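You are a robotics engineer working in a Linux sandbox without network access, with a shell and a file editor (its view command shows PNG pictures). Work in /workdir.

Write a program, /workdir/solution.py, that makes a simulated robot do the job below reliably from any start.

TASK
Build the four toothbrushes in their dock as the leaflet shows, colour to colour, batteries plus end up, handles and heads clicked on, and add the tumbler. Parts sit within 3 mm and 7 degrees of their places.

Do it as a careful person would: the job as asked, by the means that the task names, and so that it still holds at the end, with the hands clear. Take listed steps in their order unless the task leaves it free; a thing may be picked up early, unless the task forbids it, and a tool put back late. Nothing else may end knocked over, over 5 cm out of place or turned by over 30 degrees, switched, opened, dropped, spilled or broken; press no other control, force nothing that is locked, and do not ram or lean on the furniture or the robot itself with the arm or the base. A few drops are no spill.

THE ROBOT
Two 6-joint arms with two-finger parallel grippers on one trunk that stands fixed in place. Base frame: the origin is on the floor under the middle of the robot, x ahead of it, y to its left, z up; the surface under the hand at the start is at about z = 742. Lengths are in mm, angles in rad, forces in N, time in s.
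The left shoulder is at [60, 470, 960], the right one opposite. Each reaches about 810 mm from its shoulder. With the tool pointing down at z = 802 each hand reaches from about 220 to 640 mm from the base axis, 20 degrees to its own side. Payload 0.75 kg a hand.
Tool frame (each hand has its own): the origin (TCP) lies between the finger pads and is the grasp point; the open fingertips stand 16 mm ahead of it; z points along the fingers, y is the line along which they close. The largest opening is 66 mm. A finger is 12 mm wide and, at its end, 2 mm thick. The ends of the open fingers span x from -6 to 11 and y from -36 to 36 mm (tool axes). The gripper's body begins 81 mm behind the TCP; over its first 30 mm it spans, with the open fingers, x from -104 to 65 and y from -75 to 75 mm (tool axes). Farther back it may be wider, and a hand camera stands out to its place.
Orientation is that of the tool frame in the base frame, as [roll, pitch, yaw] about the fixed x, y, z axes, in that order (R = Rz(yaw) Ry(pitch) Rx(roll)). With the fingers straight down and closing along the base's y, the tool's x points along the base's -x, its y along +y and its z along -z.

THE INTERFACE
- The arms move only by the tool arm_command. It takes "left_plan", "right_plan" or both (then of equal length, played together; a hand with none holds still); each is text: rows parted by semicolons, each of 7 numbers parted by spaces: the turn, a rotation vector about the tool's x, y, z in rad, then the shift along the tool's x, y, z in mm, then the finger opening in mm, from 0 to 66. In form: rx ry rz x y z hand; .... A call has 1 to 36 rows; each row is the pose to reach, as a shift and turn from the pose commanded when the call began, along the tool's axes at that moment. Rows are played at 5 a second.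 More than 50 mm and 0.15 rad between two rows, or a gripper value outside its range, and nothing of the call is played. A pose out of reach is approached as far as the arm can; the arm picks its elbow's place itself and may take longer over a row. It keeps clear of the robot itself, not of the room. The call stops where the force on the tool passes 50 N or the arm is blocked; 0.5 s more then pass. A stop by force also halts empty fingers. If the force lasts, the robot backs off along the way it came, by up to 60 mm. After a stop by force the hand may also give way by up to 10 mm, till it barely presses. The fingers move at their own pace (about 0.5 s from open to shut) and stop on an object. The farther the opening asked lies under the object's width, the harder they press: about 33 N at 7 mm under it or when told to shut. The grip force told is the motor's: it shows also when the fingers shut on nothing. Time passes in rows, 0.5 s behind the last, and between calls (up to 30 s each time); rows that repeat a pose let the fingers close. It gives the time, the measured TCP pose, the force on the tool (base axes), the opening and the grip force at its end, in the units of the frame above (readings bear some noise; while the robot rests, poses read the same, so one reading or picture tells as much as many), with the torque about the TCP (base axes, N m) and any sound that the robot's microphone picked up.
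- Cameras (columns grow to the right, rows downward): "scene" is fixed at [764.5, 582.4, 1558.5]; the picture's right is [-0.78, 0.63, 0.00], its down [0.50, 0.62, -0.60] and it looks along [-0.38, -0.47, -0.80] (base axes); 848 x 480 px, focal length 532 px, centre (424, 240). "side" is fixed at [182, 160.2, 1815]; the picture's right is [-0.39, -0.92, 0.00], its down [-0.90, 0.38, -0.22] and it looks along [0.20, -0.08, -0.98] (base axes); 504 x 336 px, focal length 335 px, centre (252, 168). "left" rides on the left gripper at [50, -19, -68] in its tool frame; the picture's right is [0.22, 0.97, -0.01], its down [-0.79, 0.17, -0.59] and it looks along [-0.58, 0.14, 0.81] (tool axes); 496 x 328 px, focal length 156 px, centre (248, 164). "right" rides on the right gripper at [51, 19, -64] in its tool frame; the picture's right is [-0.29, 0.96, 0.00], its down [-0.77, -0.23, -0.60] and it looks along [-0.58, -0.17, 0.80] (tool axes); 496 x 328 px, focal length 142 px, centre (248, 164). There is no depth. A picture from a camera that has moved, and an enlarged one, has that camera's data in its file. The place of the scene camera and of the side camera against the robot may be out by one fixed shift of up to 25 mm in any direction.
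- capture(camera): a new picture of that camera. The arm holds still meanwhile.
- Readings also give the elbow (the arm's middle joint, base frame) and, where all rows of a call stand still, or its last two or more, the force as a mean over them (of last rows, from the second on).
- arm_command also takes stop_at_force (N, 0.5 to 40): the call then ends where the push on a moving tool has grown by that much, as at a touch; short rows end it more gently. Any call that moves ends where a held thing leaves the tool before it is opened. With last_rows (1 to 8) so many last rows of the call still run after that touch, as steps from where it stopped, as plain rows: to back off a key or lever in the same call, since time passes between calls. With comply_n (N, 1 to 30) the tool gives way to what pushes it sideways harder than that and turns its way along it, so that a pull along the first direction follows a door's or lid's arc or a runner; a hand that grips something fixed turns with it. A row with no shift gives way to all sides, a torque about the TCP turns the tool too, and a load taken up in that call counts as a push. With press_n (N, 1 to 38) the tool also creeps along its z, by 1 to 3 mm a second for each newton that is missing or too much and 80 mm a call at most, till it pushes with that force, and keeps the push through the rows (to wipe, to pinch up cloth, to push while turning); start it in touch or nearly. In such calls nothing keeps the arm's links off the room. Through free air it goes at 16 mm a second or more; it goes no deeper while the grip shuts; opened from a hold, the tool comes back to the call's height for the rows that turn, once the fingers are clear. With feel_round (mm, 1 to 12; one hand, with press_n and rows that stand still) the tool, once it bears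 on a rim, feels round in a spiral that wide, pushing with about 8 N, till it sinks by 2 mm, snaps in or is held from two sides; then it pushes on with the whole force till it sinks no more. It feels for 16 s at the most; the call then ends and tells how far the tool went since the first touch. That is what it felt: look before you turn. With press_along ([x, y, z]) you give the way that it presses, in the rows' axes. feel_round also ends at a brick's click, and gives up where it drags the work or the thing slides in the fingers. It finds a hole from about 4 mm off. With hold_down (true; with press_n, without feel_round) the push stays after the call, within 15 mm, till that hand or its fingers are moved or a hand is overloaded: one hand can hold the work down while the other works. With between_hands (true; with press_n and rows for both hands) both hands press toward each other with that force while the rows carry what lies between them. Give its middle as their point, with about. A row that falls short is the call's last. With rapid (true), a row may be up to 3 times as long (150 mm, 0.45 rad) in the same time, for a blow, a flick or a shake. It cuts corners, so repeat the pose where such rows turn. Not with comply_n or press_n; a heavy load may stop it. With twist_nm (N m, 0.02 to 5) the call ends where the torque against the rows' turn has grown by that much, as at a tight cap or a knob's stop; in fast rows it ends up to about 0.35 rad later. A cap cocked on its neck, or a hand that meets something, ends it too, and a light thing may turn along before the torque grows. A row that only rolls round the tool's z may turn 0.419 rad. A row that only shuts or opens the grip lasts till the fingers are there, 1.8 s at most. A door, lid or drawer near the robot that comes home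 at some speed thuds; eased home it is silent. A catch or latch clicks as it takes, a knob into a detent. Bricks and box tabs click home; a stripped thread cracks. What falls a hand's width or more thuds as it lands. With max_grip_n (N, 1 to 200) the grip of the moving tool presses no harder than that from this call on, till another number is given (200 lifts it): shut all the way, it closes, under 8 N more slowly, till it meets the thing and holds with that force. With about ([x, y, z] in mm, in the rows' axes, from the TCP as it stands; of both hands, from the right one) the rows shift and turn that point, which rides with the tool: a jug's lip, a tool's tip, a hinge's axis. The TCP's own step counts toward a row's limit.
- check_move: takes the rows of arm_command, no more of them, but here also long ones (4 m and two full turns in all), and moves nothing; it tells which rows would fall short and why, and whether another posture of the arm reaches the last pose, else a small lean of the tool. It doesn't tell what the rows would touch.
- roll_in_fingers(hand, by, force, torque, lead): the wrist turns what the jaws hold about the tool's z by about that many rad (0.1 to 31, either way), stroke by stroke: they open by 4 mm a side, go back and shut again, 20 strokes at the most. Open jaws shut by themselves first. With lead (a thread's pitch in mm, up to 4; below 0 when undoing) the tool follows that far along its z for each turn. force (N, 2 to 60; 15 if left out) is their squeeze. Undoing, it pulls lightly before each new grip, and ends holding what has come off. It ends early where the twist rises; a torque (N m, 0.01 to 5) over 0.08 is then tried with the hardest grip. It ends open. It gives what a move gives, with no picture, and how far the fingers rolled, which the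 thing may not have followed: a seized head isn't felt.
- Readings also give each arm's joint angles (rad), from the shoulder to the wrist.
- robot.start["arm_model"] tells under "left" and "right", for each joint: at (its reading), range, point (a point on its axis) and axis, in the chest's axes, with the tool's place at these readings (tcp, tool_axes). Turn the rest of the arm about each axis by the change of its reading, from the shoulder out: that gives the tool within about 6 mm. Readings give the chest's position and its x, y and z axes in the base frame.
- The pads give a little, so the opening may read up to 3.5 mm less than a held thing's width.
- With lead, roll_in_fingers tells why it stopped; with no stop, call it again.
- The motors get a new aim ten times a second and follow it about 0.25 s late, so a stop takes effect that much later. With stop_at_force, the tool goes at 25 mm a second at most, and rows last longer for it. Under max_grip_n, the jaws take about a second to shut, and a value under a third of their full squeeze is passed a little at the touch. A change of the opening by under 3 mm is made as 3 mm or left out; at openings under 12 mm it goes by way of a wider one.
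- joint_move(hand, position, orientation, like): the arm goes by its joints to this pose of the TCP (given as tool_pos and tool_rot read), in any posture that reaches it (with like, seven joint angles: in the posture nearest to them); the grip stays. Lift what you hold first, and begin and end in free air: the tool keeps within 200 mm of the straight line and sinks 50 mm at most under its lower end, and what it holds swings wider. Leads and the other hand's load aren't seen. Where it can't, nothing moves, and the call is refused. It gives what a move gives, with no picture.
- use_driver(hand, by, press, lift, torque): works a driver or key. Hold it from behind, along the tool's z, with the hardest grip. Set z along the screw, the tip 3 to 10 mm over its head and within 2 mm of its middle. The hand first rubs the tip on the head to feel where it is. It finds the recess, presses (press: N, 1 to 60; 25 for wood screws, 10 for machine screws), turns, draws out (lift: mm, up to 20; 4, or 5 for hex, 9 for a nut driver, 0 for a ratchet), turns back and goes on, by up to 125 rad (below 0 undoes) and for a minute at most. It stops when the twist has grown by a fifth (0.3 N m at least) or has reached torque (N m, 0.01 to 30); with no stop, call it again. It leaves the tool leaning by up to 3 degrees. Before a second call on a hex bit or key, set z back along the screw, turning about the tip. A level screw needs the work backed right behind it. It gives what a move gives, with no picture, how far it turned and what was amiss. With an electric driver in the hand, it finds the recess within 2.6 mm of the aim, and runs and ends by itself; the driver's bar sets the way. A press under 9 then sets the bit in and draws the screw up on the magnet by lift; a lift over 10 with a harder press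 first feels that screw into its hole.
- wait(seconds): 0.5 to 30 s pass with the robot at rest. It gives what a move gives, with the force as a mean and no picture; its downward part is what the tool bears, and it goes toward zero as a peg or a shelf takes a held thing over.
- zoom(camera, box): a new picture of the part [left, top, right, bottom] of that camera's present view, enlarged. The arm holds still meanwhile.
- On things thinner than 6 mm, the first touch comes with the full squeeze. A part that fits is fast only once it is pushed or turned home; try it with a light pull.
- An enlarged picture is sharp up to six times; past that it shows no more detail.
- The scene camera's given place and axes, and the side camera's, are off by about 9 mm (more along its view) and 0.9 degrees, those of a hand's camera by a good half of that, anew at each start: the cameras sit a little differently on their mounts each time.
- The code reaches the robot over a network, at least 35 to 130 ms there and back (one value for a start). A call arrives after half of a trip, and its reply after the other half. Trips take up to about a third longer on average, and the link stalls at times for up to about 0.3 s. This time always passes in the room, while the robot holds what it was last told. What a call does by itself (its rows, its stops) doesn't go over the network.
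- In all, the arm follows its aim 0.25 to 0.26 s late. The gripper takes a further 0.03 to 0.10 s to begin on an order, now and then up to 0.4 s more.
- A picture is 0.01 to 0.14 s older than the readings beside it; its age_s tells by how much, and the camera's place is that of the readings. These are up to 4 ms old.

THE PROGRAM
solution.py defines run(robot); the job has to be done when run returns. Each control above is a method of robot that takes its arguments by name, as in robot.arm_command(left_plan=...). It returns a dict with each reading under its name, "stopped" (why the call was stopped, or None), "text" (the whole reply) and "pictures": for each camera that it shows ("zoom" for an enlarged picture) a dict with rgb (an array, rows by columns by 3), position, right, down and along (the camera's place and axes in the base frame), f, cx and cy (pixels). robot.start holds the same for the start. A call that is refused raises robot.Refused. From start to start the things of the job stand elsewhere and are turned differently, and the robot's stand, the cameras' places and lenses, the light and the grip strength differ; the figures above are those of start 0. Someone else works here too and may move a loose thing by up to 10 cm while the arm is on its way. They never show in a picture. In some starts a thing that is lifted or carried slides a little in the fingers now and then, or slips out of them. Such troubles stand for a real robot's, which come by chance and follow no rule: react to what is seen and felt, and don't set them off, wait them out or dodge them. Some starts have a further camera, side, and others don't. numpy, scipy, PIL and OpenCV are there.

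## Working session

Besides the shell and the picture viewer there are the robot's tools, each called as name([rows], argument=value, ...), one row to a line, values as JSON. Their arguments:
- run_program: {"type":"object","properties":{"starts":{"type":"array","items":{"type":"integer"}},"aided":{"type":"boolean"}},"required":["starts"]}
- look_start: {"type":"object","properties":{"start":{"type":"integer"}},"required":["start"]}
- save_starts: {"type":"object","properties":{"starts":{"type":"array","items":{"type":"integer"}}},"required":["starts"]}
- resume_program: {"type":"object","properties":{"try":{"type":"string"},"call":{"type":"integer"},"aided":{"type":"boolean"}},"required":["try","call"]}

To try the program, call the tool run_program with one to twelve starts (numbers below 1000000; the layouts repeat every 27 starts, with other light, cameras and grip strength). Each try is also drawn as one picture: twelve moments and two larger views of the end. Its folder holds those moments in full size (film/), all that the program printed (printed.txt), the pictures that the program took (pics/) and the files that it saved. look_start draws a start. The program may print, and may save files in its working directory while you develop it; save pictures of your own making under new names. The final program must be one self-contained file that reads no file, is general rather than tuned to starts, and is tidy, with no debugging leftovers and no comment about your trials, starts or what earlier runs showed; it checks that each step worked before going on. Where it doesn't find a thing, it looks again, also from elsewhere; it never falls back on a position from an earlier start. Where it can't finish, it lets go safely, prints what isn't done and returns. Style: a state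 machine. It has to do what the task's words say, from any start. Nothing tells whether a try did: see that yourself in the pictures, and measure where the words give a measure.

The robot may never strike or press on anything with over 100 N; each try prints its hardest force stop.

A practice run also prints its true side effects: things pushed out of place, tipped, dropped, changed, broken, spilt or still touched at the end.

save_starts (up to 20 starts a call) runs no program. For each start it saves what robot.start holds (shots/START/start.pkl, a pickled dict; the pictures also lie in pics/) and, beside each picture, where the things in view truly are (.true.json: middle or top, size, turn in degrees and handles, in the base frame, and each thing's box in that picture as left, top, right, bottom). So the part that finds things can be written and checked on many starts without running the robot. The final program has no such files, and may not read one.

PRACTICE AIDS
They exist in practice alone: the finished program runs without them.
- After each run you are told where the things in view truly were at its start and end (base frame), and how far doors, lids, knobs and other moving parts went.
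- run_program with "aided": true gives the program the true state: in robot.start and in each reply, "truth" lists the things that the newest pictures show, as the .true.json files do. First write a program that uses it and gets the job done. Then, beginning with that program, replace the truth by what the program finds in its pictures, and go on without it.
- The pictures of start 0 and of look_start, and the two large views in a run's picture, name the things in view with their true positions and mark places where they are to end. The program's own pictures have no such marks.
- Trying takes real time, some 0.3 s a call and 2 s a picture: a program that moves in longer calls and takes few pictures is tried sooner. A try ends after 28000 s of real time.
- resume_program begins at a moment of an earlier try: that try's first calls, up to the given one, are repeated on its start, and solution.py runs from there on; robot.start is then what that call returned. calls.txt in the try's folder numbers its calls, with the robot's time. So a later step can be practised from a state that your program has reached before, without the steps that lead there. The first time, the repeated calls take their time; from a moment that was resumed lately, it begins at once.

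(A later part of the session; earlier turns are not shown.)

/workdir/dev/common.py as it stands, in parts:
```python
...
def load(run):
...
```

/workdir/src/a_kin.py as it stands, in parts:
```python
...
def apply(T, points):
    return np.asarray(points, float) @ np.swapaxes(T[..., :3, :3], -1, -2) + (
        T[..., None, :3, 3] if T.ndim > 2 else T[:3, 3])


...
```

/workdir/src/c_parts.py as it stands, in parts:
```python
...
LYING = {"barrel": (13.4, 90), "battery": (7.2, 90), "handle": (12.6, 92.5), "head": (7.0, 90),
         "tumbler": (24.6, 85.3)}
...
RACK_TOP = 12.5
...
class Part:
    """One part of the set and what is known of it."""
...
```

```bash
cd /workdir && cat src/g_plan.py
```

```text
from f_find import *  # DEV


# ----------------------------------------------------------------------------
# Choosing a hand, a grip and, where no grip suits both ends, a stop on the way
# ----------------------------------------------------------------------------

# A family of grips: the height on the part down to which the fingertips go, how far they reach
# past its axis, its width there, how much wider the fingers open, a cost, the angles between
# the fingers and its axis, and the range of |sin| of the angle between its y and the tool's.
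Family = namedtuple("Family", "lowest past width play cost tilts sines", defaults=[(0.0, 1.0)])
STEEP = (0, 12, 24, 36, 48, 56, 64, -15, -30, -48, -58)
SQUARE = (45, 60, 75, 90, 105, 120, 132, 140, -40, -48, -60, -75, -90, -112)
FLAT = (45, 52, 60, 68, 76)
GRIPS = {
    "barrel": [Family(22.5, 9.0, 26.7, 13, 0.0, STEEP), Family(20.0, 5.0, 26.7, 8, 2.0, STEEP + SQUARE)],
    "battery": [Family(38.5, 7.0, 14.4, 13, 0.0, STEEP), Family(34.0, 4.0, 14.4, 9, 2.0, STEEP + SQUARE),
                Family(37.5, 2.0, 14.4, 9, 2.5, (44, 52, 60, 68, -58))],
    "handle": [Family(36.0, 8.0, 26.5, 13, 0.0, (0, 15, 30, -20) + FLAT + SQUARE[3:]),
               Family(36.0, 4.5, 26.5, 7, 1.5, FLAT + SQUARE[3:]),
               Family(16.0, 6.0, 27.0, 9, 2.0, SQUARE), Family(56.0, 6.0, 25.0, 9, 2.0, SQUARE),
               Family(84.0, 5.0, 6.1, 9, 4.0, (75, 90, 108, -70, -90, -112))],
    "head": [Family(58.5, 8.0, 15.4, 13, 0.0, STEEP, (0.0, 0.14)),
             Family(8.0, 5.0, 14.0, 16, 6.0, STEEP + SQUARE[2:], (0.7, 1.0)),
             Family(36.0, 3.0, 10.0, 20, 4.0, (52, 60, 68, 76, 90, -60, -90))],
    "tumbler": [Family(56.0, 12.0, 54.5, 12, 0.0, STEEP), Family(40.0, 8.0, 52.0, 12, 2.0, STEEP + SQUARE)],
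}
SPINS = np.arange(24) * np.pi / 12
END_ON = -0.56  # held at this angle, a part shows only its end to the camera
STOP_COST = 4.0

Grip = namedtuple("Grip", "pose width opening rise")  # the pose is the part's, in the tool's frame
Leg = namedtuple("Leg", "arm grip stop")  # one carry; without a stop it ends in the dock


def grips_of(part, family):
    tilt = np.radians(family.tilts)
    height = family.lowest * part.scale + family.past * np.abs(np.cos(tilt)) + 5 * np.abs(np.sin(tilt))
    R = axis_rot(1, np.pi + tilt)
    poses = pose(R, (PAD_MIDDLE, 0, FINGER[0][0] - family.past) - height[:, None] * R[:, :, 2])
    width = family.width * part.scale
    rise = max(part.depth + 28, part.bulk[-1, 2:].sum() - family.lowest * part.scale + 20)
    return [Grip(T, width, min(width + family.play, 66.0), rise) for T in poses]


def reach_costs(room, arm, part, T, grips, spins):
    """What it costs to come down on a part at T, for each grip and each spin about its axis."""
    tools = T @ pose(axis_rot(2, spins)) @ inverse(np.array([grip.pose for grip in grips]))[:, None]
    tools, (_, _, opening, rise) = tools.reshape(-1, 4, 4), grips[0]
    costs = np.full(len(tools), np.inf)
    usable = np.flatnonzero((np.abs(tools[:, 2, 1]) < 0.8) & (tools[:, 2, 2] < -0.2))
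    q = np.array([arm.joints_for(raised(tools[usable], share * rise)) for share in (0, 0.25, 0.55, 1)])
    cost = awkwardness(arm, q).max(0) + 4 * np.abs(tools[usable, 2, 1])
    fine = np.isfinite(cost) & (np.abs(q[-1] - q[0]).max(1) < 0.8)
    usable, q, cost = usable[fine], q[:, fine], cost[fine]
    if len(usable):
        but = [part]
        if np.linalg.norm(T[:3, 3] - (room.dock.T @ part.home)[:3, 3]) < 12:
            but += [room.dock] + [other for other in room.parts if other.in_dock and other.seat == part.seat]
            if part.kind in CLICKING:
                cost += 3 * (off_platform(arm, q[0] + HARDEST_PUSH * arm.give(q[0]), opening) < 0)
        free = room.clearance(arm, q.reshape(-1, 6), opening, but, working=True).reshape(4, -1).min(0)
        costs[usable] = cost + np.where(free > 1, 14 / (np.clip(free, 1, 25) + 1), np.inf)
    return costs.reshape(len(grips), -1)


def spins_at(T):
    """Spins to try; for a lying part, one of them has the fingers close level."""
    return SPINS + (math.atan2(T[2, 1], T[2, 0]) if T[2, 2] < 0.9 else 0.0)


def grip_costs(room, part, T, spins):
    """The cost of holding a part at T, by arm, grip and spin."""
    tables = []
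    for family in GRIPS[part.kind]:
        grips, sines = grips_of(part, family), np.abs(np.sin(spins))
        tilts = np.radians(family.tilts)
        own = family.cost + 0.4 * (tilts - (0.9 if part.kind == "handle" else 0.3)) ** 2
        own += (1 if part.kind == "tumbler" else 6) * (np.abs(tilts - END_ON) < 0.4)
        own = np.where((sines >= family.sines[0]) & (sines <= family.sines[1]), own[:, None] / 2, np.inf)
        tables.append([reach_costs(room, arm, part, T, grips, spins) + own for arm in room.arms])
    return np.concatenate(tables, axis=1)


def stops_for(room, part, lying):
    """Poses on bare table in which the part could be set down, to be taken anew."""
    free = CELL * ndimage.distance_transform_edt(ndimage.uniform_filter(1.0 * room.bare, 3) > 0.7)
    within = (CELLS[..., 0] > 270) & (CELLS[..., 0] < 600) & (np.abs(CELLS[..., 1]) < 450)
    spots = np.c_[CELLS[within], np.full(within.sum(), room.table)]
    free = np.min([free[within] + 8, room.to_things(spots, part), KDTree(room.uneven).query(spots[:, :2])[0] - 30], 0)
    headings = SPINS[::3] if lying or part.kind == "head" else (0.0,)
    stops = []
    while free.max() > (60 if lying else 25 + part.bulk[:, 3].max()) and len(stops) < 8 + 6 * len(headings):
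        spot = spots[np.argmax(np.minimum(free, 75) - np.abs(spots[:, 1]) / 25)]
        free[np.linalg.norm(spots - spot, axis=1) < 90] = 0
        stops += [shifted(part.resting(lying, heading, 0.0), spot) for heading in headings]
    return stops


def any_spin(part, costs):
    """All parts but the heads are round and may end with any spin."""
    return costs if part.kind == "head" else np.broadcast_to(costs.min(-1, keepdims=True), costs.shape)


def plan_leg(room, part):
    """The first carry on the cheapest way of a part to its place; grips that failed cost more."""
    grips = [grip for family in GRIPS[part.kind] for grip in grips_of(part, family)]
    spins = spins_at(part.T)
    taking = grip_costs(room, part, part.T, spins)
    turns = (part.T @ pose(axis_rot(2, spins)) @ inverse(np.array([grip.pose for grip in grips]))[:, None])[..., :3, :3]
    for failed in part.failed_turns:
        taking += 3 * np.exp(2 * ((turns * failed).sum((-2, -1)) - 3))
    seating = any_spin(part, grip_costs(room, part, room.dock.T @ part.home, spins))
    stops, onward = [], seating[None]
    if (taking + seating).min() > 2 * STOP_COST and not part.in_dock:
        stops = stops_for(room, part, False)
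        if part.T[2, 2] < 0.9 and part.kind != "head":
            stops += stops_for(room, part, True)
    if stops:
        at_stops = np.array([grip_costs(room, part, T, SPINS if part.kind != "head" else spins) for T in stops])
        for _ in range(3):
            from_stops = (at_stops + onward.min(0)).min((1, 2, 3), keepdims=True)
            onward = np.concatenate([seating[None], any_spin(part, at_stops) + from_stops + STOP_COST])
    total = taking + onward
    if not np.isfinite(total.min()):
        raise Setback(f"no hand can bring the {part} to its place")
    end, side, k, spin = np.unravel_index(total.argmin(), total.shape)
    trace("plan", part, "end", end and ("up" if stops[end - 1][2, 2] > 0.9 else "lying"), "side", side, "grip", [(i, t) for i, f in enumerate(GRIPS[part.kind]) for t in f.tilts][k], "lateral", turns[k, spin, 2, 1], "cost", total.min(), taking[side, k, spin], "direct", (taking + seating).min())  # DEV
    grip = grips[k]._replace(pose=grips[k].pose @ pose(axis_rot(2, -spins[spin])))
    return Leg(room.arms[side], grip, ([None] + stops)[end])


def plan_set_aside(room, leg):
    """The carry of a held part to the easiest stop."""
    arm, part = leg.arm, leg.arm.held
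    stops = stops_for(room, part, False) + stops_for(room, part, True)
    grips = [leg.grip._replace(pose=arm.grip)]
    costs = np.array([reach_costs(room, arm, part, T, grips, SPINS)[0] + (T[2, 2] < 0.9) + room.random.random()
                      for T in stops])
    if not np.isfinite(costs.min(initial=np.inf)):
        raise Setback(f"there is no room to set the {part} down")
    k, spin = np.unravel_index(costs.argmin(), costs.shape)
    return leg._replace(stop=stops[k] @ pose(axis_rot(2, SPINS[spin])))
```

```bash
cd /workdir && cat src/h_skill.py
```

```text
from g_plan import *  # DEV


# ----------------------------------------------------------------------------
# Handling: taking, carrying, setting down, putting in and pushing home
# ----------------------------------------------------------------------------

# Where a part is tried, in mm from where its place was seen: away from the shoulder, and sideways.
# A part that is lowered onto a rim slides away from the shoulder, so most tries begin short.
TRIES = [(0, 0), (-1.3, 0), (-0.8, 1.6), (-0.8, -1.6), (-2.8, 0), (1.4, 0), (-0.6, 3), (-0.6, -3)]


def settle(arm, goal, point, tolerance):
    """Glide to a pose, and again, until a point of the tool is close enough to where it belongs."""
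    for attempt in range(5):
        arm.glide(goal)
        miss = apply(arm.tool, point) - apply(goal, point)
        if np.linalg.norm(miss * (1, 1, 0.4)) < tolerance:
            break
    trace("  settle", attempt, miss)  # DEV


def fit_in_hand(room, arm, seen_before=True):
    """See how the held part sits in the fingers, and whether it has slid."""
    part, tool = arm.held, arm.tool
    if arm.gap < EMPTY:
        raise Setback(f"the {part} has slipped out")
    view, others = arm.look(part.spheres(tool @ arm.grip)[:, :3], part.bulk[:, 3].max() + 12), room.others(part)
    pads = pose(p=(PAD_MIDDLE, 0, 8))

    def fit(slide=0.0, swing=0.0, freedom=1.0):
        grip = shifted(pads @ pose(axis_rot(1, swing)) @ inverse(pads) @ arm.grip, -slide * tool[2, :3] * (1, 0, 1))
        prior = spread((3, 1, 3), (2, 5, 2), grip[:3, :3].T, apply(inverse(grip), pads[:3, 3]))
        return Fit([view], part.model, tool @ grip, prior / freedom ** 2, others, 5 * freedom)

    def merit(fit):
        """The farther a part seems to have moved, the more edges must speak for it."""
        moved = np.linalg.norm(part.spheres(fit.T) - part.spheres(tool @ arm.grip), axis=1).max()
        return fit.count * (1.3 - 0.3 / max(fit.share, 0.1)) - 7 * math.sqrt(moved)

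    fits = [fit(), fit(freedom=0.01)] if seen_before else [fit()]
    if fits[-1].share < 0.7:
        fits += [fit(slide, swing) for slide in (0, 4, 9, -4) for swing in np.linspace(-0.9, 0.9, 11)]
    best = max(fits, key=merit)
    trace("  inhand", fits[seen_before].share, fits[seen_before].count, best.share, twist_between(tool @ arm.grip, best.T) * [1, 1, 1, 57, 57, 57], best.count, "gap", arm.gap)  # DEV
    if best.share < 0.4:
        raise Setback(f"the {part} does not sit in the fingers as it should")
    arm.grip = inverse(tool) @ best.T


def grasp(room, part, leg):
    """Come over a part, make sure that it is still there, and shut the fingers on it."""
    arm, grip = leg.arm, leg.grip
    room.engage(arm)
    arm.set_fingers(grip.opening)
    room.travel(arm, arm.joints_for(raised(part.T @ inverse(grip.pose), grip.rise)))
    sure, T = look_closely(room, arm, part, part.T, known=True)
    if sure is not None:
        moved = np.linalg.norm(apply(T, part.mark) - apply(part.T, part.mark))
        turned, part.T = gap_between(T, part.T)[1], T
        if sure < 0.45 or moved > 10 or turned > 0.3:
            raise Setback(f"the {part} is no longer where it was")
    goal = part.T @ inverse(grip.pose)
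    part.failed_turns.append(goal[:3, :3])
    arm.glide(raised(goal, grip.rise - 12))
    settle(arm, goal, (PAD_MIDDLE, 0, 8), 1.2)
    arm.set_fingers(0, 15 if part.kind == "tumbler" else 200)
    trace("  shut", arm.gap, grip.width)  # DEV
    if not max(grip.width - 5, EMPTY) < arm.gap < grip.width + 0.8:
        raise Setback(f"the fingers did not close on the {part}")
    part.failed_turns.pop()
    arm.held, arm.grip, arm.clicks = part, grip.pose, 0
    part.T, part.in_dock = None, False


def lift(room, leg):
    """Lift a part that was just taken. One that stands on a peg may jam and bring its rack along."""
    arm, part, start = leg.arm, leg.arm.held, leg.arm.tool
    T = start @ arm.grip
    foot = T[:3, 3]
    if T[2, 2] < 0.9 or foot[2] < room.table + 6:
        arm.glide(raised(start, leg.grip.rise), 10, free=False)
        return
    around = foot + [(x, y, 0) for x in range(-40, 41, 2) for y in range(-40, 41, 2) if 12 < math.hypot(x, y) < 40]
    before = arm.look(around)
    pegs = np.array([*room.uneven, foot[:2]]) - foot[:2]
    inward = np.r_[unit(pegs[np.linalg.norm(pegs, axis=1) < 200].sum(0)), 0]
    lean = exp_rot(min(0.02 + 0.02 * part.setbacks, 0.07) * np.cross(UP, inward))
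    leaning = pose(lean, foot - lean @ foot) @ start
    arm.glide(raised(leaning, 4), 3, free=False)
    arm.glide(raised(leaning, leg.grip.rise), 8, free=False)
    way = apply(arm.tool, arm.grip[:3, 3]) - foot
    after = arm.look(np.vstack([around, around + way]))
    places = [(before, around)] + [(after, around + share * way) for share in np.linspace(-0.1, 1.1, 13)]
    rgb = np.array([view.colours(view.project(points)[None])[0] for view, points in places])
    shown = np.array([view.shows(view.project(points)) & np.isinf(
        cast(view.eye, unit(points - view.eye), placed(part.model, view.T @ inverse(arm.mount) @ arm.grip))[0])
        for view, points in places]).all(0)
    features = np.stack(colour_features(rgb[:, shown]), -1)
    changes = (features[1:] - features[0]).std(1).sum(1) if shown.sum() > 100 else np.zeros(1)
    trace("  rack", shown.sum(), changes * 100)  # DEV
    if changes.min() < 0.7 * changes[:3].min():
        arm.glide(start, 6, free=False)
        let_go(room, leg)
        raise Setback(f"the {part} sticks to its peg")


def carry(room, leg, goal):
    """Bring the held part over a pose; returns that pose with the spin that suits the arm best."""
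    arm, part = leg.arm, leg.arm.held
    spins = np.zeros(1) if part.kind == "head" else np.r_[spins_at(goal), spins_at(goal) + np.pi / 24]
    costs = reach_costs(room, arm, part, goal, [leg.grip._replace(pose=arm.grip), leg.grip], spins)
    shift, turn = gap_between(arm.grip, leg.grip.pose)
    costs = np.minimum(costs[0], costs[1] + (10 if shift < 5 and turn < 0.07 else np.inf))
    trace("  carry", costs.min())  # DEV
    if not np.isfinite(costs.min()):
        raise Setback(f"the {part} cannot be brought there as it is held")
    goal = goal @ pose(axis_rot(2, spins[costs.argmin()]))
    room.travel(arm, arm.joints_for(raised(goal @ inverse(arm.grip), leg.grip.rise)))
    return goal


def let_go(room, leg):
    arm, part = leg.arm, leg.arm.held
    part.T, arm.held = arm.tool @ arm.grip, None
    part.last_seen = part.middle()
    arm.set_fingers(leg.grip.opening)
    arm.glide(raised(arm.tool, leg.grip.rise), 10)


def set_down(room, leg):
    """Lower the held part until the table bears it, and let go."""
    arm, part = leg.arm, leg.arm.held
    goal = carry(room, leg, leg.stop)
    arm.glide(shifted(goal @ inverse(arm.grip), 24 * UP))
    fit_in_hand(room, arm)
    arm.glide(shifted(goal @ inverse(arm.grip), 6 * UP), 5)
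    for depth in (2.5, 4.5, 7.0, 10.0, 13.0):
        arm.glide(shifted(goal @ inverse(arm.grip), -depth * UP), 3, free=False)
        trace("  lower", depth, height_over(arm, goal), arm.force)  # DEV
        if height_over(arm, goal) > 1.0 - depth:
            break
    height = height_over(arm, goal)
    if height > 5:
        room.uneven.append(goal[:2, 3])
        raise Setback(f"something is in the way of the {part}")
    let_go(room, leg)
    part.T = shifted(part.T, -height * UP)


def height_over(arm, goal):
    return (arm.tool @ arm.grip)[2, 3] - goal[2, 3]


def see_place(room, arm, part):
    """Where the held part belongs, as this hand sees the dock and the part that takes it."""
    home = room.dock.T @ part.home
    view = arm.look(apply(home, [(0, 0, part.depth), (0, 0, 20 - part.home[2, 3])]), 45)
    model, others = room.assembly()
    fit = Fit([view], model, room.dock.T, spread((2, 2, 1), 0.4, about=part.home[:3, 3]), others, 6)
    place = apply(fit.T, part.home[:3, 3])
    trace("  dock", fit.share, fit.count, place - home[:3, 3])  # DEV
    if fit.edges and fit.share < 0.5:
        raise Setback("the dock does not look as it did")
    for host in room.parts:
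        if host.seat == part.seat and host.kind == HOSTS.get(part.kind):
            mouth = apply(inverse(host.home) @ part.home, (0, 0, part.depth))
            fit = Fit([view], host.model, fit.T @ inverse(room.dock.T) @ host.T,
                      spread((1, 1, 0.3), 0.6), room.others(host), 3)
            trace("  host", fit.share, fit.count, apply(fit.T, mouth)[:2] - place[:2])  # DEV
            if fit.share > 0.5:
                place[:2] = apply(fit.T, mouth)[:2]
    return place


def push_down(arm, goal, height, hardest):
    """Push the held part straight down, harder step by step, until it clicks or is at that height."""
    light_touch, give = arm.aim, arm.give(arm.q)
    with suppress(Setback):
        for force in np.arange(4, hardest + 1, 4):
            if arm.clicks or arm.force[2] > HARDEST_PUSH + 2 or height_over(arm, goal) < height:
                break
            arm.play(np.linspace(arm.aim, light_touch + force * give, 4)[1:])
            trace("  push", force, (arm.tool @ arm.grip)[:3, 3] - goal[:3, 3], arm.force, arm.clicks)  # DEV
        if arm.aim is not light_touch:
            arm.play(np.linspace(arm.aim, arm.neutral(), 7)[1:])
    arm.get_in_step()


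def put_in(room, leg):
    """Line the held part up with its place, feel it in and lower it as far as it goes."""
    arm, part = leg.arm, leg.arm.held
    goal = carry(room, leg, room.dock.T @ part.home)
    outward = unit((goal[:3, 3] - arm.kin.shoulder) * (1, 1, 0))

    def above(height, offset=0.0):
        return shifted(goal @ inverse(arm.grip), offset + height * UP)

    fit_in_hand(room, arm)
    for attempt, offset in enumerate(TRIES @ np.array([outward, np.cross(UP, outward)])):
        if attempt in (0, 1, 2, 5):
            arm.glide(above(part.depth + (19 if part.kind == "handle" and not attempt else 11)))
            fit_in_hand(room, arm)
            goal[:3, 3] = see_place(room, arm, part)
        settle(arm, above(part.depth + 3.5, offset), arm.grip[:3, 3], 0.9)
        arm.glide(above(part.depth - 6, offset), 3, free=False)
        trace("  enter", attempt, (arm.tool @ arm.grip)[:3, 3] - goal[:3, 3] - part.depth * UP, arm.force)  # DEV
        entered = part.depth - (5.5 if part.kind == "head" else 3.3)
        if height_over(arm, goal) < part.depth - 1:
            push_down(arm, goal, entered, 8)
        if height_over(arm, goal) < entered:
            lowest = CLICKING.get(part.kind, 0.0) - 1.5
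            for height in np.linspace(entered, lowest, int((entered - lowest) / 16) + 2)[1:]:
                if not arm.clicks:
                    arm.glide(above(height, offset), 6, free=False)
                if height_over(arm, goal) > height + 5:
                    break
            trace("  down", (arm.tool @ arm.grip)[:3, 3] - goal[:3, 3], arm.force)  # DEV
            return goal
    raise Setback(f"the {part} does not go in")


def over_home(room, arm):
    """Whether the held part is in its place, if not all the way down."""
    offset = inverse(room.dock.T @ arm.held.home) @ arm.tool @ arm.grip
    return np.hypot(*offset[:2, 3]) < 6 and offset[2, 3] < arm.held.depth - 2 and offset[2, 2] > 0.98


def push_home(room, arm, goal):
    """Push the held part home; if it does not get there, see that it has not been pushed off."""
    part, clicking = arm.held, arm.held.kind in CLICKING
    push_down(arm, goal, *((-5, HARDEST_PUSH) if clicking else (1.5, 12)))
    part.clicked |= arm.clicks > 0
    if not (part.clicked if clicking else height_over(arm, goal) < 3):
        fit_in_hand(room, arm)
        if not over_home(room, arm):
            raise Setback(f"the {part} has come off")
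    part.in_dock = True
```

```bash
cd /workdir && cat src/i_job.py; cat dev/inject.py
```

```text
from h_skill import *  # DEV


# ----------------------------------------------------------------------------
# The job, as a state machine: each state does one step and returns the next
# ----------------------------------------------------------------------------

MOST_SETBACKS = 9  # with one part, or while getting ready


class Job:
    def __init__(self, robot):
        self.robot = robot
        self.room = Room([Arm(robot, side) for side in ("left", "right")])
        self.part = None  # the part being worked on
        self.leg = None  # the carry under way
        self.failed = None  # the state that had the last setback
        self.early_setbacks = 0
        self.tries_in_hand = 0
        self.reviews = 0

    def run(self):
        state = self.find_dock
        while state:
            trace("STATE", state.__name__, self.part)  # DEV
            try:
                state = state()
            except Setback as setback:
                print(f"Setback: {setback}")
                trace("SETBACK", setback)  # DEV
                self.failed, state = state, self.recover

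    def find_dock(self):
        room = self.room
        for camera in ("left", "right", "scene", "side"):
            picture = self.robot.start["pictures"].get(camera)
            if picture and not room.dock:
                room.dock = spot_dock(View(picture, balance=white_balance(picture)), room.table)
        for y in (-60, 60, -250, 250):
            target = np.array([400, y, room.table])
            if not room.dock and room.view_from(room.nearest_arm(target), target, (300, 380), (55, 85)):
                room.dock = spot_dock(room.nearest_arm(target).look(), room.table)
        if not room.dock:
            raise Setback("the dock is not to be seen")
        return self.calibrate

    def calibrate(self):
        calibration = Calibration(self.room)
        if not all(calibration.measure(arm) for arm in self.room.arms):
            self.room.dock = None
            raise Setback("the dock could not be measured")
        self.room.parts = self.room.dock.parts()
        return self.look_around

    def look_around(self):
        find_leaflet(self.room)
        survey(self.room, self.room.arms[0].kin.shoulder + (240, 30, 0))
        note_state(self)  # DEV
        return self.choose

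    def choose(self):
        """The next part: step by step as in the leaflet, each on top of finished ones."""
        parts = self.room.parts
        ready = [part for k, part in enumerate(parts) if not part.done and part.setbacks < MOST_SETBACKS
                 and all(other.done for other in parts[:k] if other.seat == part.seat)]
        if not ready:
            return self.review
        self.part = min((part for part in ready if part.kind == ready[0].kind), key=lambda part: part.setbacks // 2)
        self.leg = None
        return self.verify if self.part.in_dock else self.search if self.part.T is None else self.locate

    def search(self):
        room, part = self.room, self.part
        survey(room, room.dock.T[:3, 3] if part.last_seen is None else part.last_seen, part)
        if part.T is None:
            part.setbacks += MOST_SETBACKS // 2
            raise Setback(f"the {part} is not to be found")
        return self.locate

    def locate(self):
        """Look at the part and its neighbours from close by."""
        room, part = self.room, self.part
        part.last_seen = part.middle()
        arm = room.nearest_arm(part.last_seen)
        sightings = []
        for _ in room.views_around(arm, part.last_seen, (140, 220), (36, 58), [part]):
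            sure, T = look_closely(room, arm, part, part.T)
            if sure is not None:
                sightings.append((sure, T))
                if sure > 0.82 or len(sightings) > 1 and not 0.25 < sure < SURE:
                    break
        sure, part.T = max(sightings, key=lambda sighting: sighting[0], default=(0.0, None))
        if sure < SURE:
            part.T = None
            raise Setback(f"the {part} is not seen where it was")
        check_neighbours(room, arm, part)
        return self.take

    def take(self):
        room, part = self.room, self.part
        self.leg = leg = plan_leg(room, part)
        grasp(room, part, leg)
        self.tries_in_hand = 0
        lift(room, leg)
        fit_in_hand(room, leg.arm, seen_before=False)
        return self.seat if leg.stop is None else self.stop_over

    def stop_over(self):
        set_down(self.room, self.leg)
        self.part.setbacks += 0.5
        return self.locate if self.part.setbacks < MOST_SETBACKS and not self.tries_in_hand else self.choose

    def set_aside(self):
        """Put a part that could not be placed back on the table, and doubt what it goes on."""
        self.leg = plan_set_aside(self.room, self.leg)
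        for host in self.room.parts:
            if host.seat == self.part.seat and host.kind == HOSTS.get(self.part.kind):
                host.done = False
        return self.stop_over

    def seat(self):
        if self.tries_in_hand:
            find_dock_again(self.room, self.leg.arm)
        push_home(self.room, self.leg.arm, put_in(self.room, self.leg))
        let_go(self.room, self.leg)
        return self.verify

    def adjust(self):
        """Take a part that is in its place but not home, turn it right and push it on."""
        room, part = self.room, self.part
        self.leg = leg = plan_leg(room, part)
        home = room.dock.T @ part.home
        goal = pose((home if part.kind == "head" else part.T)[:3, :3], [*part.T[:2, 3], home[2, 3]])
        grasp(room, part, leg)
        self.tries_in_hand = 0
        leg.arm.glide(shifted(goal @ inverse(leg.arm.grip), -1.5 * UP), 3, free=False)
        push_home(room, leg.arm, goal)
        let_go(room, leg)
        return self.verify

    def verify(self):
        """See from up to three sides whether the part sits as it should."""
        room, part = self.room, self.part
        part.last_seen = part.middle()
        arm = self.leg.arm if self.leg else room.nearest_arm(part.last_seen)
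        there = False
        for _ in room.views_around(arm, part.last_seen, (150, 240), (30, 52), [part, room.dock]):
            offset = offset_from_home(room, arm, part)
            there |= offset is not None
            if offset is not None and part.sits(offset):
                part.done = True
                return self.choose
        if not there:
            part.T, part.in_dock, part.clicked = None, False, False
            raise Setback(f"the {part} is not in its place")
        part.setbacks += 1
        return self.adjust if part.setbacks < MOST_SETBACKS else self.choose

    def review(self):
        """At the end, look once more at whatever is on top, and try again what was given up."""
        self.reviews += 1
        if self.reviews > 1:
            return self.finish
        for part in self.room.parts:
            part.done &= part.kind not in ("head", "tumbler")
            part.setbacks = min(part.setbacks, MOST_SETBACKS - 4)
        return self.choose

    def recover(self):
        """Get the hand clear, see what it still holds, and go on from there."""
        room, part, leg = self.room, self.part, self.leg
        if not part:
            self.early_setbacks += 1
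            return (self.finish if self.early_setbacks >= MOST_SETBACKS
                    else self.failed if room.dock else self.find_dock)
        part.setbacks += 1
        arm = room.working
        if arm.held:
            part.clicked |= arm.clicks > 0
            if arm.gap < EMPTY or part.clicked:
                part.in_dock, part.last_seen, arm.held = over_home(room, arm), arm.tool[:3, 3], None
                part.T = room.dock.T @ part.home if part.in_dock else None
        with suppress(Setback):
            if leg and not arm.held:
                arm.set_fingers(leg.grip.opening)
            room.back_off(arm)
        if not arm.held:
            return self.choose
        self.tries_in_hand += 1
        if self.tries_in_hand > MOST_SETBACKS:
            return self.finish
        return (self.seat if leg.stop is None and self.tries_in_hand < 2
                else self.set_aside if self.tries_in_hand < 5 else self.put_down_here)

    def put_down_here(self):
        """As a last resort, lower the held part where it is until something bears it."""
        arm, part = self.leg.arm, self.part
        with suppress(Setback):
            while arm.tool[2, 3] > self.room.table + 20:
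                goal = shifted(arm.tool, -8 * UP)
                arm.glide(goal, 4, free=False)
                if arm.tool[2, 3] > goal[2, 3] + 4:
                    break
        let_go(self.room, self.leg)
        part.T = None
        return self.choose

    def finish(self):
        """Leave the hands empty and clear, and tell what is not done."""
        for arm in self.room.arms:
            if arm.held:
                with suppress(Setback):
                    self.put_down_here()
            for _ in range(3):
                with suppress(Setback):
                    self.room.back_off(arm)
                    self.room.park(arm)
        undone = [str(part) for part in self.room.parts if not part.done] if self.room.parts else ["everything"]
        print("Not done: " + ", ".join(undone) if undone else "All four toothbrushes and the tumbler are in the dock.")


def run(robot):
    Job(robot).run()

# fault injection (dev): drop listed parts once, tilted, just after the lift
_lift=lift; _dropped=set()
def lift(room,leg):
    _lift(room,leg); arm=leg.arm; part=arm.held; k=room.parts.index(part)
    if k in DROPS and k not in _dropped:
        _dropped.add(k); trace('INJECT drop',part)
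        rng=np.random.default_rng(int(abs(room.dock.T[0,3])*1000)+k)
        with suppress(Setback): arm.glide(arm.tool@pose(axis_rot(1,rng.choice([-1,1])*(.55 if part.kind in('barrel','tumbler') else .25))))
        arm.set_fingers(arm.gap+8)
        with suppress(Setback): arm.glide(shifted(arm.tool,25*UP))
        arm.set_fingers(0)
DROPS={1,4,5,6,9,13,16}
```

```bash
cd /workdir && cat dev/state.py dev/an55.py dev/hooks.py dev/build.py dev/ed.py; cat dev/tr.py; ls dev | head -100; ls; ls runs 2>/dev/null | tail -20
```

```text
from common import *
import g_plan,f_find
from g_plan import *
class Fake:
    def __init__(s,S): s.start=dict(S,pictures={c:withrgb(p) for c,p in S['pictures'].items()})
def restore(run):
    log=load(run); r=Fake(log[0][2]); st=[k for n,k,_ in log if n=='note:state'][0]
    arms=[Arm(r,s) for s in ('left','right')]; room=Room(arms)
    for a,e in zip(arms,st['x'][:36].reshape(2,18)): a.set_errors(e); a.q=PARKED.copy()
    room.dock=Dock(*st['dock']); room.table=room.dock.T[2,3]; room.leaflet=st['leaflet']; room.searching=False; room.bare,room.clutter,room.to_clutter=st['maps']
    for k,c,T,seat in st['parts']: p=Part(k,c,room.dock.scale,seat); p.T=T; room.parts.append(p)
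    room.finds+=[p.middle()[:2] for p in room.parts if p.T is not None]; room.to_clutter=room.to_clutter.astype(float)
    return log,room
def views(log):
    out={}
    for i,(n,k,r) in enumerate(log):
        if n=='note:view':
            p=list(log[i-1][2]['pictures'].values())[0]; out[k['n']]=(p,k)
    return out
def mkview(p,k):
    v=View(withrgb(p),k['T'],k['balance'])
    for sign in (-1,1):
        for first in (0,1): v.hide(apply(k['tool'],finger_corners(k['gap'],sign,FINGER[first:2+2*first])),1.5+v.f/120)
    v.n=k['n']; return v
def bgr(v): return np.clip(v.rgb[:,:,::-1],0,255).astype('u1').copy()

def draw_room(room,title=''):
    im=np.full(room.bare.shape+(3,),150,'u1'); im[room.bare]=235; im[room.clutter]=(150,150,255); im[room.to_clutter==0]=(0,0,200)
    im=cv2.resize(im[::-1,::-1],None,fx=3,fy=3,interpolation=cv2.INTER_NEAREST)
    px=lambda p:(int((684-p[1])*3/8),int((804-p[0])*3/8)); C=[(0,128,255),(0,160,0),(200,0,160),(255,100,0),(160,160,0),0,0,(0,0,0)]
    cv2.polylines(im,[np.array([px(c) for c in room.dock.corners()[[0,2,6,4]]])],True,(0,0,0))
    for p in room.parts:
        if p.T is not None:
            for s in p.spheres(p.T): cv2.circle(im,px(s),int(s[3]*3/8),C[p.colour],-1)
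    if room.leaflet: T,lo,hi=room.leaflet; cv2.line(im,px(apply(T,[lo[0],0,0])),px(apply(T,[hi[0],0,0])),(255,0,0),2)
    cv2.putText(im,title,(5,15),0,.5,(0,0,0)); return im

_cache={}
def at(run,n):
    """room as of the last state note at or before call n, and the view n"""
    if run not in _cache:
        log=load(run); r=Fake(log[0][2]); _cache[run]=log,[Arm(r,s) for s in ('left','right')],views(log)
    log,arms,V=_cache[run]
    st=[k for m,k,_ in log if m=='note:state' and k['n']<n] or [k for m,k,_ in log if m=='note:state'][:1]; st=st[-1]
    room=Room(arms)
    for a,e in zip(arms,st['x'][:36].reshape(2,18)): a.set_errors(e)
    room.dock=Dock(*st['dock']); room.table=room.dock.T[2,3]; room.leaflet=st['leaflet']; room.searching=False; room.finds=st.get('finds',room.finds); room.uneven=st.get('uneven',room.uneven)
    room.bare,room.clutter,room.to_clutter=([k['maps'] for m,k,_ in log if m=='note:state' and k['maps'] and k['n']<=st['n']] or [(room.bare,room.clutter,room.to_clutter)])[-1]; room.to_clutter=room.to_clutter.astype(float)
    for (k,c,T,seat),fl in zip(st['parts'],st['flags']):
        p=Part(k,c,room.dock.scale,seat); p.T=T; p.in_dock,p.done,p.clicked=fl; room.parts.append(p)
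    for a,(q,gap,held,grip) in zip(arms,st['arms']):
        a.q,a.gap,a.grip=q,gap,grip; a.held=None if held is None else room.parts[held]
    room.st=st; room.part=None if st['part'] is None else room.parts[st['part']]
    return room,(mkview(*V[n]) if n in V else None)
def named(room,name): return [p for p in room.parts if str(p)==name][0]
from state import *
import sys,re,glob
ims=[]
for d in sorted(glob.glob('/workdir/runs/%s*'%sys.argv[1])):
    run=d.split('/')[-1]; last=[]
    for m in re.finditer(r'\[(\d+)\] SETBACK no hand',open(d+'/trace.txt').read()):
        room,_=at(run,int(m[1])+1); 
        st=[k for n,k,_ in load(run) if n=='note:state' and k['n']==int(m[1])] if 0 else None
        name=re.match(r'.*bring the (.*) to its',open(d+'/trace.txt').read()[m.start():].split('\n')[0])[1]
        for p in room.parts:
            if str(p)==name and p.T is not None and p.T[2,2]<.9 and all(np.linalg.norm(p.middle()-l)>15 for l in last):
                last.append(p.middle()); c=grip_costs(room,p,p.T,spins_at(p.T)); names=[(i,t) for i,f in enumerate(GRIPS[p.kind]) for t in f.tilts]
                print(run,m[1],p,(p.middle()-UP*room.table).round(1),'axis',p.T[:3,2].round(2),'takes',[('LR'[a],names[k]) for a,k in np.argwhere(np.isfinite(c.min(2)))][:8],'stops',len(stops_for(room,p,False)),len(stops_for(room,p,True)))
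                im=draw_room(room,run[4:]+' '+m[1]); s=p.middle(); cv2.circle(im,(int((684-s[1])*3/8),int((804-s[0])*3/8)),20,(0,0,0),1); ims.append(im)
while len(ims)%3: ims.append(0*ims[0])
cv2.imwrite('/workdir/v/a.png',np.vstack([np.hstack(ims[i:i+3]) for i in range(0,len(ims),3)]))

np.set_printoptions(precision=2,suppress=True,linewidth=220,legacy='1.25')
_T=open('trace.txt','w'); _R=[None]
def trace(*a):
    r=_R[0]; print('[%d]'%r.n,*[('%.2f'%x if isinstance(x,float) else x) for x in a],file=_T); _T.flush()
_look=Arm.look
def _look2(self,*a,**k):
    v=_look(self,*a,**k); self.robot.note('view',T=v.T,tool=self.tool,gap=self.gap,balance=self.balance,side=self.side,n=self.robot.n); v.n=self.robot.n; return v
Arm.look=_look2
_run=globals().get('run')
def run(robot):
    robot=Logged(robot); _R[0]=robot; t=time.process_time()
    try: (globals().get('main') or _run)(robot)
    except Exception: traceback.print_exc(); trace(traceback.format_exc())
    trace('cpu',time.process_time()-t); robot.save()

def note_state(job,maps=True):
    room=job.room; a=room.arms
    _R[0].note('state',x=np.concatenate([np.r_[m.offsets,twist_between(np.eye(4),m.base),twist_between(np.eye(4),m.tip)] for m in a]),dock=(room.dock.colours,room.dock.scale,room.dock.T),leaflet=room.leaflet,parts=[(p.kind,p.colour,p.T,p.seat) for p in room.parts],flags=[(p.in_dock,p.done,p.clicked) for p in room.parts],mounts=[m.mount for m in a],finds=list(room.finds),uneven=list(room.uneven),maps=maps and (room.bare.copy(),room.clutter.copy(),room.to_clutter.astype('f2')),n=_R[0].n,arms=[(m.q,m.gap,m.held and room.parts.index(m.held),m.grip) for m in a],leg=job.leg and (a.index(job.leg.arm),tuple(job.leg.grip),job.leg.stop),part=job.part and room.parts.index(job.part))
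def true_offset(room,part):
    L=[t for n,k,x in _R[0].log[::-1][:5] for t in x.get('truth',[])]; D=[t for t in L if 'dock' in t['name']]
    P=[t for t in L if t['name'].endswith(part.kind) and (part.colour>3 or COLOUR_NAMES[part.colour] in t['name'])]
    if not D or not P: return ''
    T=pose(axis_rot(2,np.radians(D[0]['yaw'])),[*D[0]['centre'][:2],D[0]['foot_top_z'][0]])@part.home
    return min([np.r_[apply(inverse(T),[*t['centre'][:2],t['foot_top_z'][0]]),t['tilt'],t['yaw']-D[0]['yaw']].round(1) for t in P],key=lambda o:abs(o[:2]).sum())
def _noting(name):
    f=getattr(Job,name)
    def g(self):
        if self.room.parts: note_state(self)
        return f(self)
    g.__name__=name; setattr(Job,name,g)
for _n in ('take','seat','verify','recover','search','stop_over','adjust','locate','finish'): _noting(_n)
_J=[None]; _init=Job.__init__
def _init2(self,robot): _J[0]=self; _init(self,robot)
Job.__init__=_init2
def _probing(name):
    f=globals()[name]
    def g(room,arm,*a,**k):
        if room.parts and not room.searching:
            note_state(_J[0],False); _R[0].note('probe',fn=name,side=room.arms.index(arm),a=[('part',room.parts.index(x)) if isinstance(x,Part) else x for x in a],k=k,n=_R[0].n)
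        return f(room,arm,*a,**k)
    globals()[name]=g
for _n in ('look_closely','fit_in_hand','see_place','see_dock'): _probing(_n)
"""build.py [extra files...]: dev build (keeps trace lines, adds logger). build.py final: clean build."""
import sys,glob,re
final=sys.argv[1:]==['final']
out=''
for f in sorted(glob.glob('/workdir/src/*.py')):
    for l in open(f):
        if l.rstrip().endswith('# DEV') and (final or l.startswith('from ')): continue
        out+=l
if not final:
    out+=open('/workdir/dev/logger.py').read()+open('/workdir/dev/hooks.py').read()
    for f in sys.argv[1:]: out+=open('/workdir/dev/'+f).read()
open('/workdir/solution.py','w').write(out)
compile(out,'solution.py','exec')
def sub(path,old,new,n=1):
    path='/workdir/src/'+path; s=open(path).read(); assert s.count(old)>=1,(path,old); assert n==0 or s.count(old)==1,('many',old); open(path,'w').write(s.replace(old,new))
def cut(path,a,b,new):
    path='/workdir/src/'+path; s=open(path).read(); i=s.index(a); j=s.index(b,i) if b else len(s); open(path,'w').write(s[:i]+new+s[j:])
"""tr.py run name from to: true places of lying/moving things over time"""
from common import *
log=load(sys.argv[1]); c=0; seen=[]
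for n,k,r in log[1:]:
    if n.startswith('note'): continue
    c+=1
    if int(sys.argv[3])<=c<=int(sys.argv[4]):
        for t in r.get('truth',[]):
            if sys.argv[2] in t['name'] and (t['tilt']>5 or len(sys.argv)>5):
                key=(tuple(t['centre']),t['tilt'])
                if key not in seen[-3:]: print(c,r.get('time'),t['name'],t['centre'],t['tilt'],t['yaw']); seen.append(key)
an1.py
an10.py
an11.py
an12.py
an13.py
an14.py
an15.py
an16.py
an17.py
an18.py
an19.py
an2.py
an20.py
an21.py
an22.py
an23.py
an24.py
an25.py
an26.py
an27.py
an28.py
an29.py
an3.py
an30.py
an31.py
an32.py
an33.py
an34.py
an4.py
an40.py
an41.py
an42.py
an43.py
an44.py
an45.py
an46.py
an5.py
an50.py
an51.py
an52.py
an53.py
an54.py
an55.py
an6.py
an7.py
an8.py
an9.py
ba.py
build.py
common.py
ed.py
exp1.py
exp2.py
exp3.py
exp4.py
exp5.py
exp6.py
exp_base.py
hooks.py
inject.py
kin.pkl
logger.py
o.npy
p.py
p1.py
p2.py
p3.py
p4.py
p50.py
p51.py
p52.py
plot.py
show.py
state.py
summ.py
tr.py
tx.py
dev
pics
runs
shots
solution.py
src
start0
tr.py
v
014_start0
014_start1
014_start2
014_start3
014_start4
014_start5
014_start6
014_start7
015_start10
015_start11
015_start12
015_start13
015_start29
015_start30
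015_start8
015_start9
016_start0
016_start1
016_start29
016_start4
```

```bash
cd /workdir/dev && cat common.py summ.py && cat > an56.py <<'E'
from state import *
import glob,collections
for d in sorted(glob.glob('/workdir/runs/01[456]*')):
    run=d.split('/')[-1]; log=load(run); Z=collections.defaultdict(list); seen=set()
    for n,k,_ in log:
        if n=='note:state' and k['part'] is not None:
            kind,c,T,seat=k['parts'][k['part']]
            if T is not None and not k['flags'][k['part']][0] and (k['part'],round(T[0,3],2)) not in seen:
                seen.add((k['part'],round(T[0,3],2))); s=k['dock'][1]; p=Part(kind,c,s,seat); tb=k['dock'][2][2,3]
                if T[2,2]>.9: Z[kind[:3]].append(T[2,3]-tb-(RACK_TOP*s if kind=='head' else 0))
                else: Z[kind[:3]+'L'].append(apply(T,p.mark)[2]-tb-LYING[kind][0]*s)
    print(run,'%.3f'%s,' '.join('%s %.1f/%.1f'%(k,np.median(v),np.std(v)) for k,v in sorted(Z.items())))
E
python an56.py
```

```text
import sys,glob,pickle,json,os
sys.path.insert(0,'/workdir/src'); sys.path.insert(0,'/workdir')
import numpy as np, cv2
np.set_printoptions(precision=2,suppress=True,linewidth=200)
from plot import *
def load(run):
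    d=glob.glob(f'/workdir/runs/{run}')[0]
    log=pickle.load(open(d+'/log.pkl','rb'))
    files=sorted([f for f in glob.glob(d+'/pics/*.png') if not os.path.basename(f).startswith('000_')],key=lambda f:int(os.path.basename(f).split('_')[0]))
    i=0
    for n,k,r in log:
        for c,p in r.get('pictures',{}).items():
            if n=='start': p['file']=f'{d}/pics/000_{c}.png'
            elif 'saved' in p: p['file']=d+'/'+p['saved']
            else:
                p['file']=files[i] if i<len(files) else None; i+=1
    return log
def withrgb(p):
    return dict(p,rgb=cv2.imread(p['file'])[:,:,::-1].copy())
def draw_fit(fit,up=1,k=0):
    e=fit.edges[k]; im=np.clip(e.view.rgb[:,:,::-1],0,255).astype('u1').copy()
    im[e.view.free==0]=im[e.view.free==0]//2+np.array([60,0,0],'u1')
    im=cv2.resize(im,None,fx=up,fy=up,interpolation=cv2.INTER_CUBIC)
    P=e.view.project(e.points@fit.T[:3,:3].T+fit.T[:3,3])
    for p,g in zip(P,fit.inliers()[k]): cv2.circle(im,tuple(int(x) for x in np.round(((p+.5)*up-.5)*16)),16,(0,255,255) if g else (0,0,255),-1,cv2.LINE_AA,4)
    cv2.putText(im,'%.2f %d'%(fit.share,fit.count),(5,15),0,.5,(255,255,255))
    return im
"""summ.py run [kind]: one line per seat"""
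import sys,glob,re
kind=sys.argv[2] if len(sys.argv)>2 else ''
for d in sorted(glob.glob('/workdir/runs/%s*'%sys.argv[1]),key=lambda s:int(s.split('start')[1])):
    line=None; print(d.split('/')[-1]); plan=''
    for l in open(d+'/trace.txt'):
        l=re.sub(r'\s+',' ',l.strip()); n=l.split(' ')[0]; t=l[len(n)+1:]
        nums=lambda s:[float(x) for x in re.findall(r'-?\d+\.?\d*',s)]
        if t.startswith('plan'): m=re.search(r'end (\S+) side (\d) grip (\(.*?\))',t); plan='%s %s'%('LR'[int(m[2])],m[3].replace(' ',''))
        if t.startswith('STATE seat'):
            if line and kind in line: print(line)
            line=' %s %s %s'%(n,t[11:],plan)
        elif line is None: continue
        elif t.startswith('settle'): st=nums(t)
        elif t.startswith('enter'): v=nums(t); line+=' | s%d(%.1f %.1f) e(%.1f %.1f %.1f F%.0f)'%(*st[:3],*v[1:4],v[6])
        elif t.startswith('down'): v=nums(t); line+=' d(%.1f %.1f %.1f F%.0f)'%(*v[:3],v[5]); last=None
        elif t.startswith('push'): v=nums(t); line=re.sub(r' p\d+\(.*\)$','',line)+' p%d(%.1f %.1f %.1f F%.0f c%d)'%(v[0],*v[1:4],v[6],v[7])
        elif t.startswith('offset'): v=nums(t); line+=' o(%.1f %.1f %.1f)'%tuple(v[:3])
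        elif t.startswith(('STATE locate','STATE review','STATE search')):
            if kind in line: print(line)
            line=None
014_start0 0.986 bar -0.1/0.4 bat 0.2/0.5 hanL 0.3/0.3 hea -0.4/0.6 tum -0.8/0.7
014_start1 0.907 bar -0.6/0.4 bat -0.6/0.3 hanL -0.1/0.5 hea 1.4/0.5 tum 0.2/0.2
014_start2 0.892 bar -0.1/0.7 bat 0.1/0.5 hanL -0.4/0.7 hea 0.3/5.7 heaL 1.5/0.2 tum 1.0/0.1
014_start3 1.011 bar 0.2/0.4 bat -0.4/0.3 han -0.2/0.3 hanL -0.0/0.3 hea -1.7/7.6 tum -0.3/0.2
014_start4 1.029 bar -0.1/0.4 bat -0.3/0.5 hanL -0.7/0.4 hea 0.2/0.4 tum -0.3/0.2
014_start5 0.958 bar 0.4/0.5 bat 0.2/0.3 hanL -0.0/0.8 hea 1.0/0.5 tum -0.1/0.3
014_start6 1.029 bar 0.2/0.2 bat -0.1/0.4 hanL -0.0/0.5 hea -1.4/0.2 tum 0.3/0.3
014_start7 0.963 bar 0.6/0.6 bat 0.3/0.4 hanL -0.6/0.7 hea -0.4/0.3 tum -0.7/0.1
015_start10 1.008 bar 0.2/0.4 bat -0.1/0.4 hanL -0.1/0.3 hea 0.2/0.4 tum 0.4/0.5
015_start11 1.025 bar -0.3/0.4 bat -0.1/0.7 hanL -0.0/0.3 hea -1.0/0.6 tum -0.2/0.3
015_start12 1.039 bar -0.1/0.3 bat 0.2/0.6 hanL -0.1/0.7 hea 0.7/0.4 tum -0.9/0.3
015_start13 0.987 bar -0.1/0.3 bat -0.1/0.7 batL 0.3/1.2 hanL -0.1/0.5 hea 0.6/6.6 tum -1.3/0.7
015_start29 0.890 bar 0.1/0.7 bat -0.1/0.7 batL -2.8/1.0 han 0.1/0.1 hanL 0.1/0.5 hea 1.3/0.2
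015_start30 1.008 bar -0.1/0.2 bat -0.3/0.4 han -0.3/0.3 hanL 0.1/0.4 hea 0.2/6.1 tum 0.2/0.2
015_start8 0.933 bar -0.4/0.4 bat -0.5/0.8 hanL -0.5/0.5 hea 0.1/0.3 tum -1.9/0.2
015_start9 0.924 bar 0.0/0.2 bat 0.0/0.3 hanL 0.4/0.4 hea 0.8/0.5 tum 0.6/0.2
016_start0 0.986 bar -0.0/0.3 bat 0.1/0.4 batL -2.8/1.0 hanL 0.5/0.4 hea -0.7/4.9 heaL 0.9/0.0 tum -0.6/0.5 tumL 0.3/0.1
016_start1 0.908 bar -0.3/0.3 barL 1.6/0.0 bat -0.2/0.2 batL 0.1/0.6 hanL -0.3/0.6 hea 1.4/0.3 tum -0.8/0.3 tumL -0.2/0.4
016_start29 0.891 bar -0.1/0.4 barL 0.9/0.4 bat -0.3/0.5 batL 1.0/1.9 hanL -0.2/0.4 hea 1.2/5.6 tum -1.0/0.8 tumL 0.9/0.2
016_start4 1.030 bar 0.1/0.5 bat -0.6/0.3 batL -1.5/0.9 hanL -0.4/0.3 hea 0.3/6.5 heaL 8.0/6.2 tum 0.3/0.1 tumL 1.1/0.2
```

```bash
cd /workdir/dev && cat show.py && python an55.py 016 && grep -n "close battery" ../runs/016_start0/trace.txt | head -40
```

```text
"""show.py run n n n: pictures by call number"""
from common import *
def pics(log):
    out={}; c=0
    for n,k,r in log[1:]:
        if n.startswith('note'): continue
        c+=1
        for p in r['pictures'].values(): out[c]=p
    return out
if __name__=='__main__':
    ims=[]
    for a in sys.argv[1:]:
        if 'start' in a: P=pics(load(a)); continue
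        n=min(k for k in P if k>=int(a)); im=cv2.imread(P[n]['file']); cv2.putText(im,str(n),(5,20),0,.7,(255,255,255),2); ims.append(im)
    grid(ims,min(4,len(ims)),'../v/a.png')
016_start0 274 battery [494.   -1.7   4.2] axis [ 0.83 -0.56 -0.02] takes [] stops 14 56
016_start29 178 purple barrel [345.7 263.   13.2] axis [-1.    0.02 -0.03] takes [('L', (1, -58)), ('L', (1, 75)), ('L', (1, 90)), ('L', (1, 105)), ('L', (1, 120)), ('L', (1, 132)), ('L', (1, -60)), ('L', (1, -75))] stops 14 56
016_start29 328 battery [200.7 596.2   5. ] axis [-0.91  0.42 -0.02] takes [] stops 14 56
016_start29 431 battery [280.4 159.8   5.7] axis [ 0.52 -0.85  0.02] takes [('L', (1, 64)), ('L', (1, 60)), ('L', (1, 75)), ('L', (1, 90)), ('L', (1, 105)), ('L', (2, 60)), ('L', (2, 68))] stops 14 56
016_start4 288 battery [542.1 -56.4   4.6] axis [ 0.69  0.72 -0.01] takes [] stops 14 56
016_start4 635 purple head [ 222.6 -306.4   22.1] axis [-0.87  0.49 -0.01] takes [('R', (1, 90)), ('R', (1, 105)), ('R', (1, 120)), ('R', (1, 132)), ('R', (1, -90)), ('R', (1, -112)), ('R', (2, 90)), ('R', (2, -90))] stops 56 56
016_start4 968 blue head [ 260.8 -204.7    8.3] axis [ 0.17  0.99 -0.02] takes [] stops 56 56
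24:[65]   close battery 0.98 128 0.98 [-0.21  0.15  0.39] -15.44
28:[74]   close battery 0.96 134 0.96 [-0.38  0.04  0.39] 17.69
36:[80]   close battery 0.99 107 0.99 [ 0.62  0.49 -0.35] 18.26
41:[83]   close battery 0.96 94 0.96 [ 1.06 -0.56 -0.86] 9.20
136:[192]   close battery 0.98 121 0.98 [-0.48 -0.32  0.66] 18.64
178:[248]   close battery 0.99 142 0.99 [-0.93  0.8   1.02] 10.87
183:[254]   close battery 0.94 132 0.94 [-0.34 -0.17  0.75] 8.86
192:[268]   close battery 0.83 95 0.83 [ 0.25 -0.6  -0.4 ] 144.81
193:[269]   close battery 0.59 71 0.59 [ 1.34  1.51 -0.51] 153.15
195:[272]   close battery 0.87 111 0.87 [-0.2   2.32 -1.56] 144.33
202:[277]   close battery 0.97 139 0.97 [ 0.16 -0.16  0.02] 15.32
205:[281]   close battery 0.99 136 0.99 [-0.12  0.47  0.38] 15.39
214:[295]   close battery 0.97 133 0.97 [-0.02  0.32  0.37] -15.13
215:[296]   close battery 0.26 35 0.17 [ 3.48  0.59 -0.16] 101.16
217:[298]   close battery 0.98 138 0.98 [ 0.13 -0.57  0.26] -14.82
220:[302]   close battery 0.99 137 0.99 [-0.14  0.53  0.63] -15.02
235:[328]   close battery 0.94 84 0.00 [ 0.54 -0.51  0.86] 17.86
239:[330]   close battery 0.99 143 0.99 [0.1  0.29 0.19] 18.75
242:[334]   close battery 0.97 126 0.63 [-0.06 -0.32  0.23] 15.59
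251:[348]   close battery 0.96 137 0.96 [-0.14  0.47  0.59] -10.31
253:[350]   close battery 0.92 128 0.92 [-0.15  0.17  0.41] -8.86
256:[354]   close battery 0.92 123 0.28 [-0.11 -0.03  0.6 ] -9.20
271:[379]   close battery 0.90 77 0.00 [ 0.34 -0.5   0.05] -24.19
275:[381]   close battery 1.00 140 1.00 [0.31 0.39 0.12] -11.99
278:[385]   close battery 0.97 133 0.97 [-0.55 -0.23  0.44] -11.18
293:[407]   close battery 0.97 78 0.00 [ 0.24 -0.1   0.34] -62.01
297:[410]   close battery 0.89 110 0.89 [ 1.17 -0.71 -0.37] 141.56
304:[414]   close battery 0.91 128 0.91 [-0.02 -0.42  1.3 ] 144.21
311:[418]   close battery 0.80 118 0.80 [-0.82 -0.57  1.15] 145.03
312:[420]   close battery 0.97 120 0.97 [-0.96  1.15 -0.76] 145.63
319:[424]   close battery 0.92 118 0.92 [ 0.2  -0.9   0.67] 145.38
326:[429]   close battery 0.97 124 0.97 [ 0.19  0.48 -0.38] 145.69
333:[433]   close battery 0.95 121 0.95 [-0.42 -0.24  0.41] 145.52
340:[437]   close battery 0.90 115 0.90 [-0.16  0.26  0.31] 146.47
626:[824]   close battery 0.99 115 0.99 [-0.34 -1.98  0.75] 140.86
649:[853]   close battery 0.79 108 0.79 [-0.27  2.27 -1.5 ] 142.21
650:[855]   close battery 0.86 108 0.86 [ 1.09 -0.07 -0.11] 145.10
657:[859]   close battery 0.93 111 0.93 [-0.57  2.61 -1.95] 146.16
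664:[863]   close battery 0.93 103 0.93 [-0.54  0.35  0.15] 146.39
671:[867]   close battery 0.91 129 0.91 [-0.37  2.4  -1.54] 145.97
```

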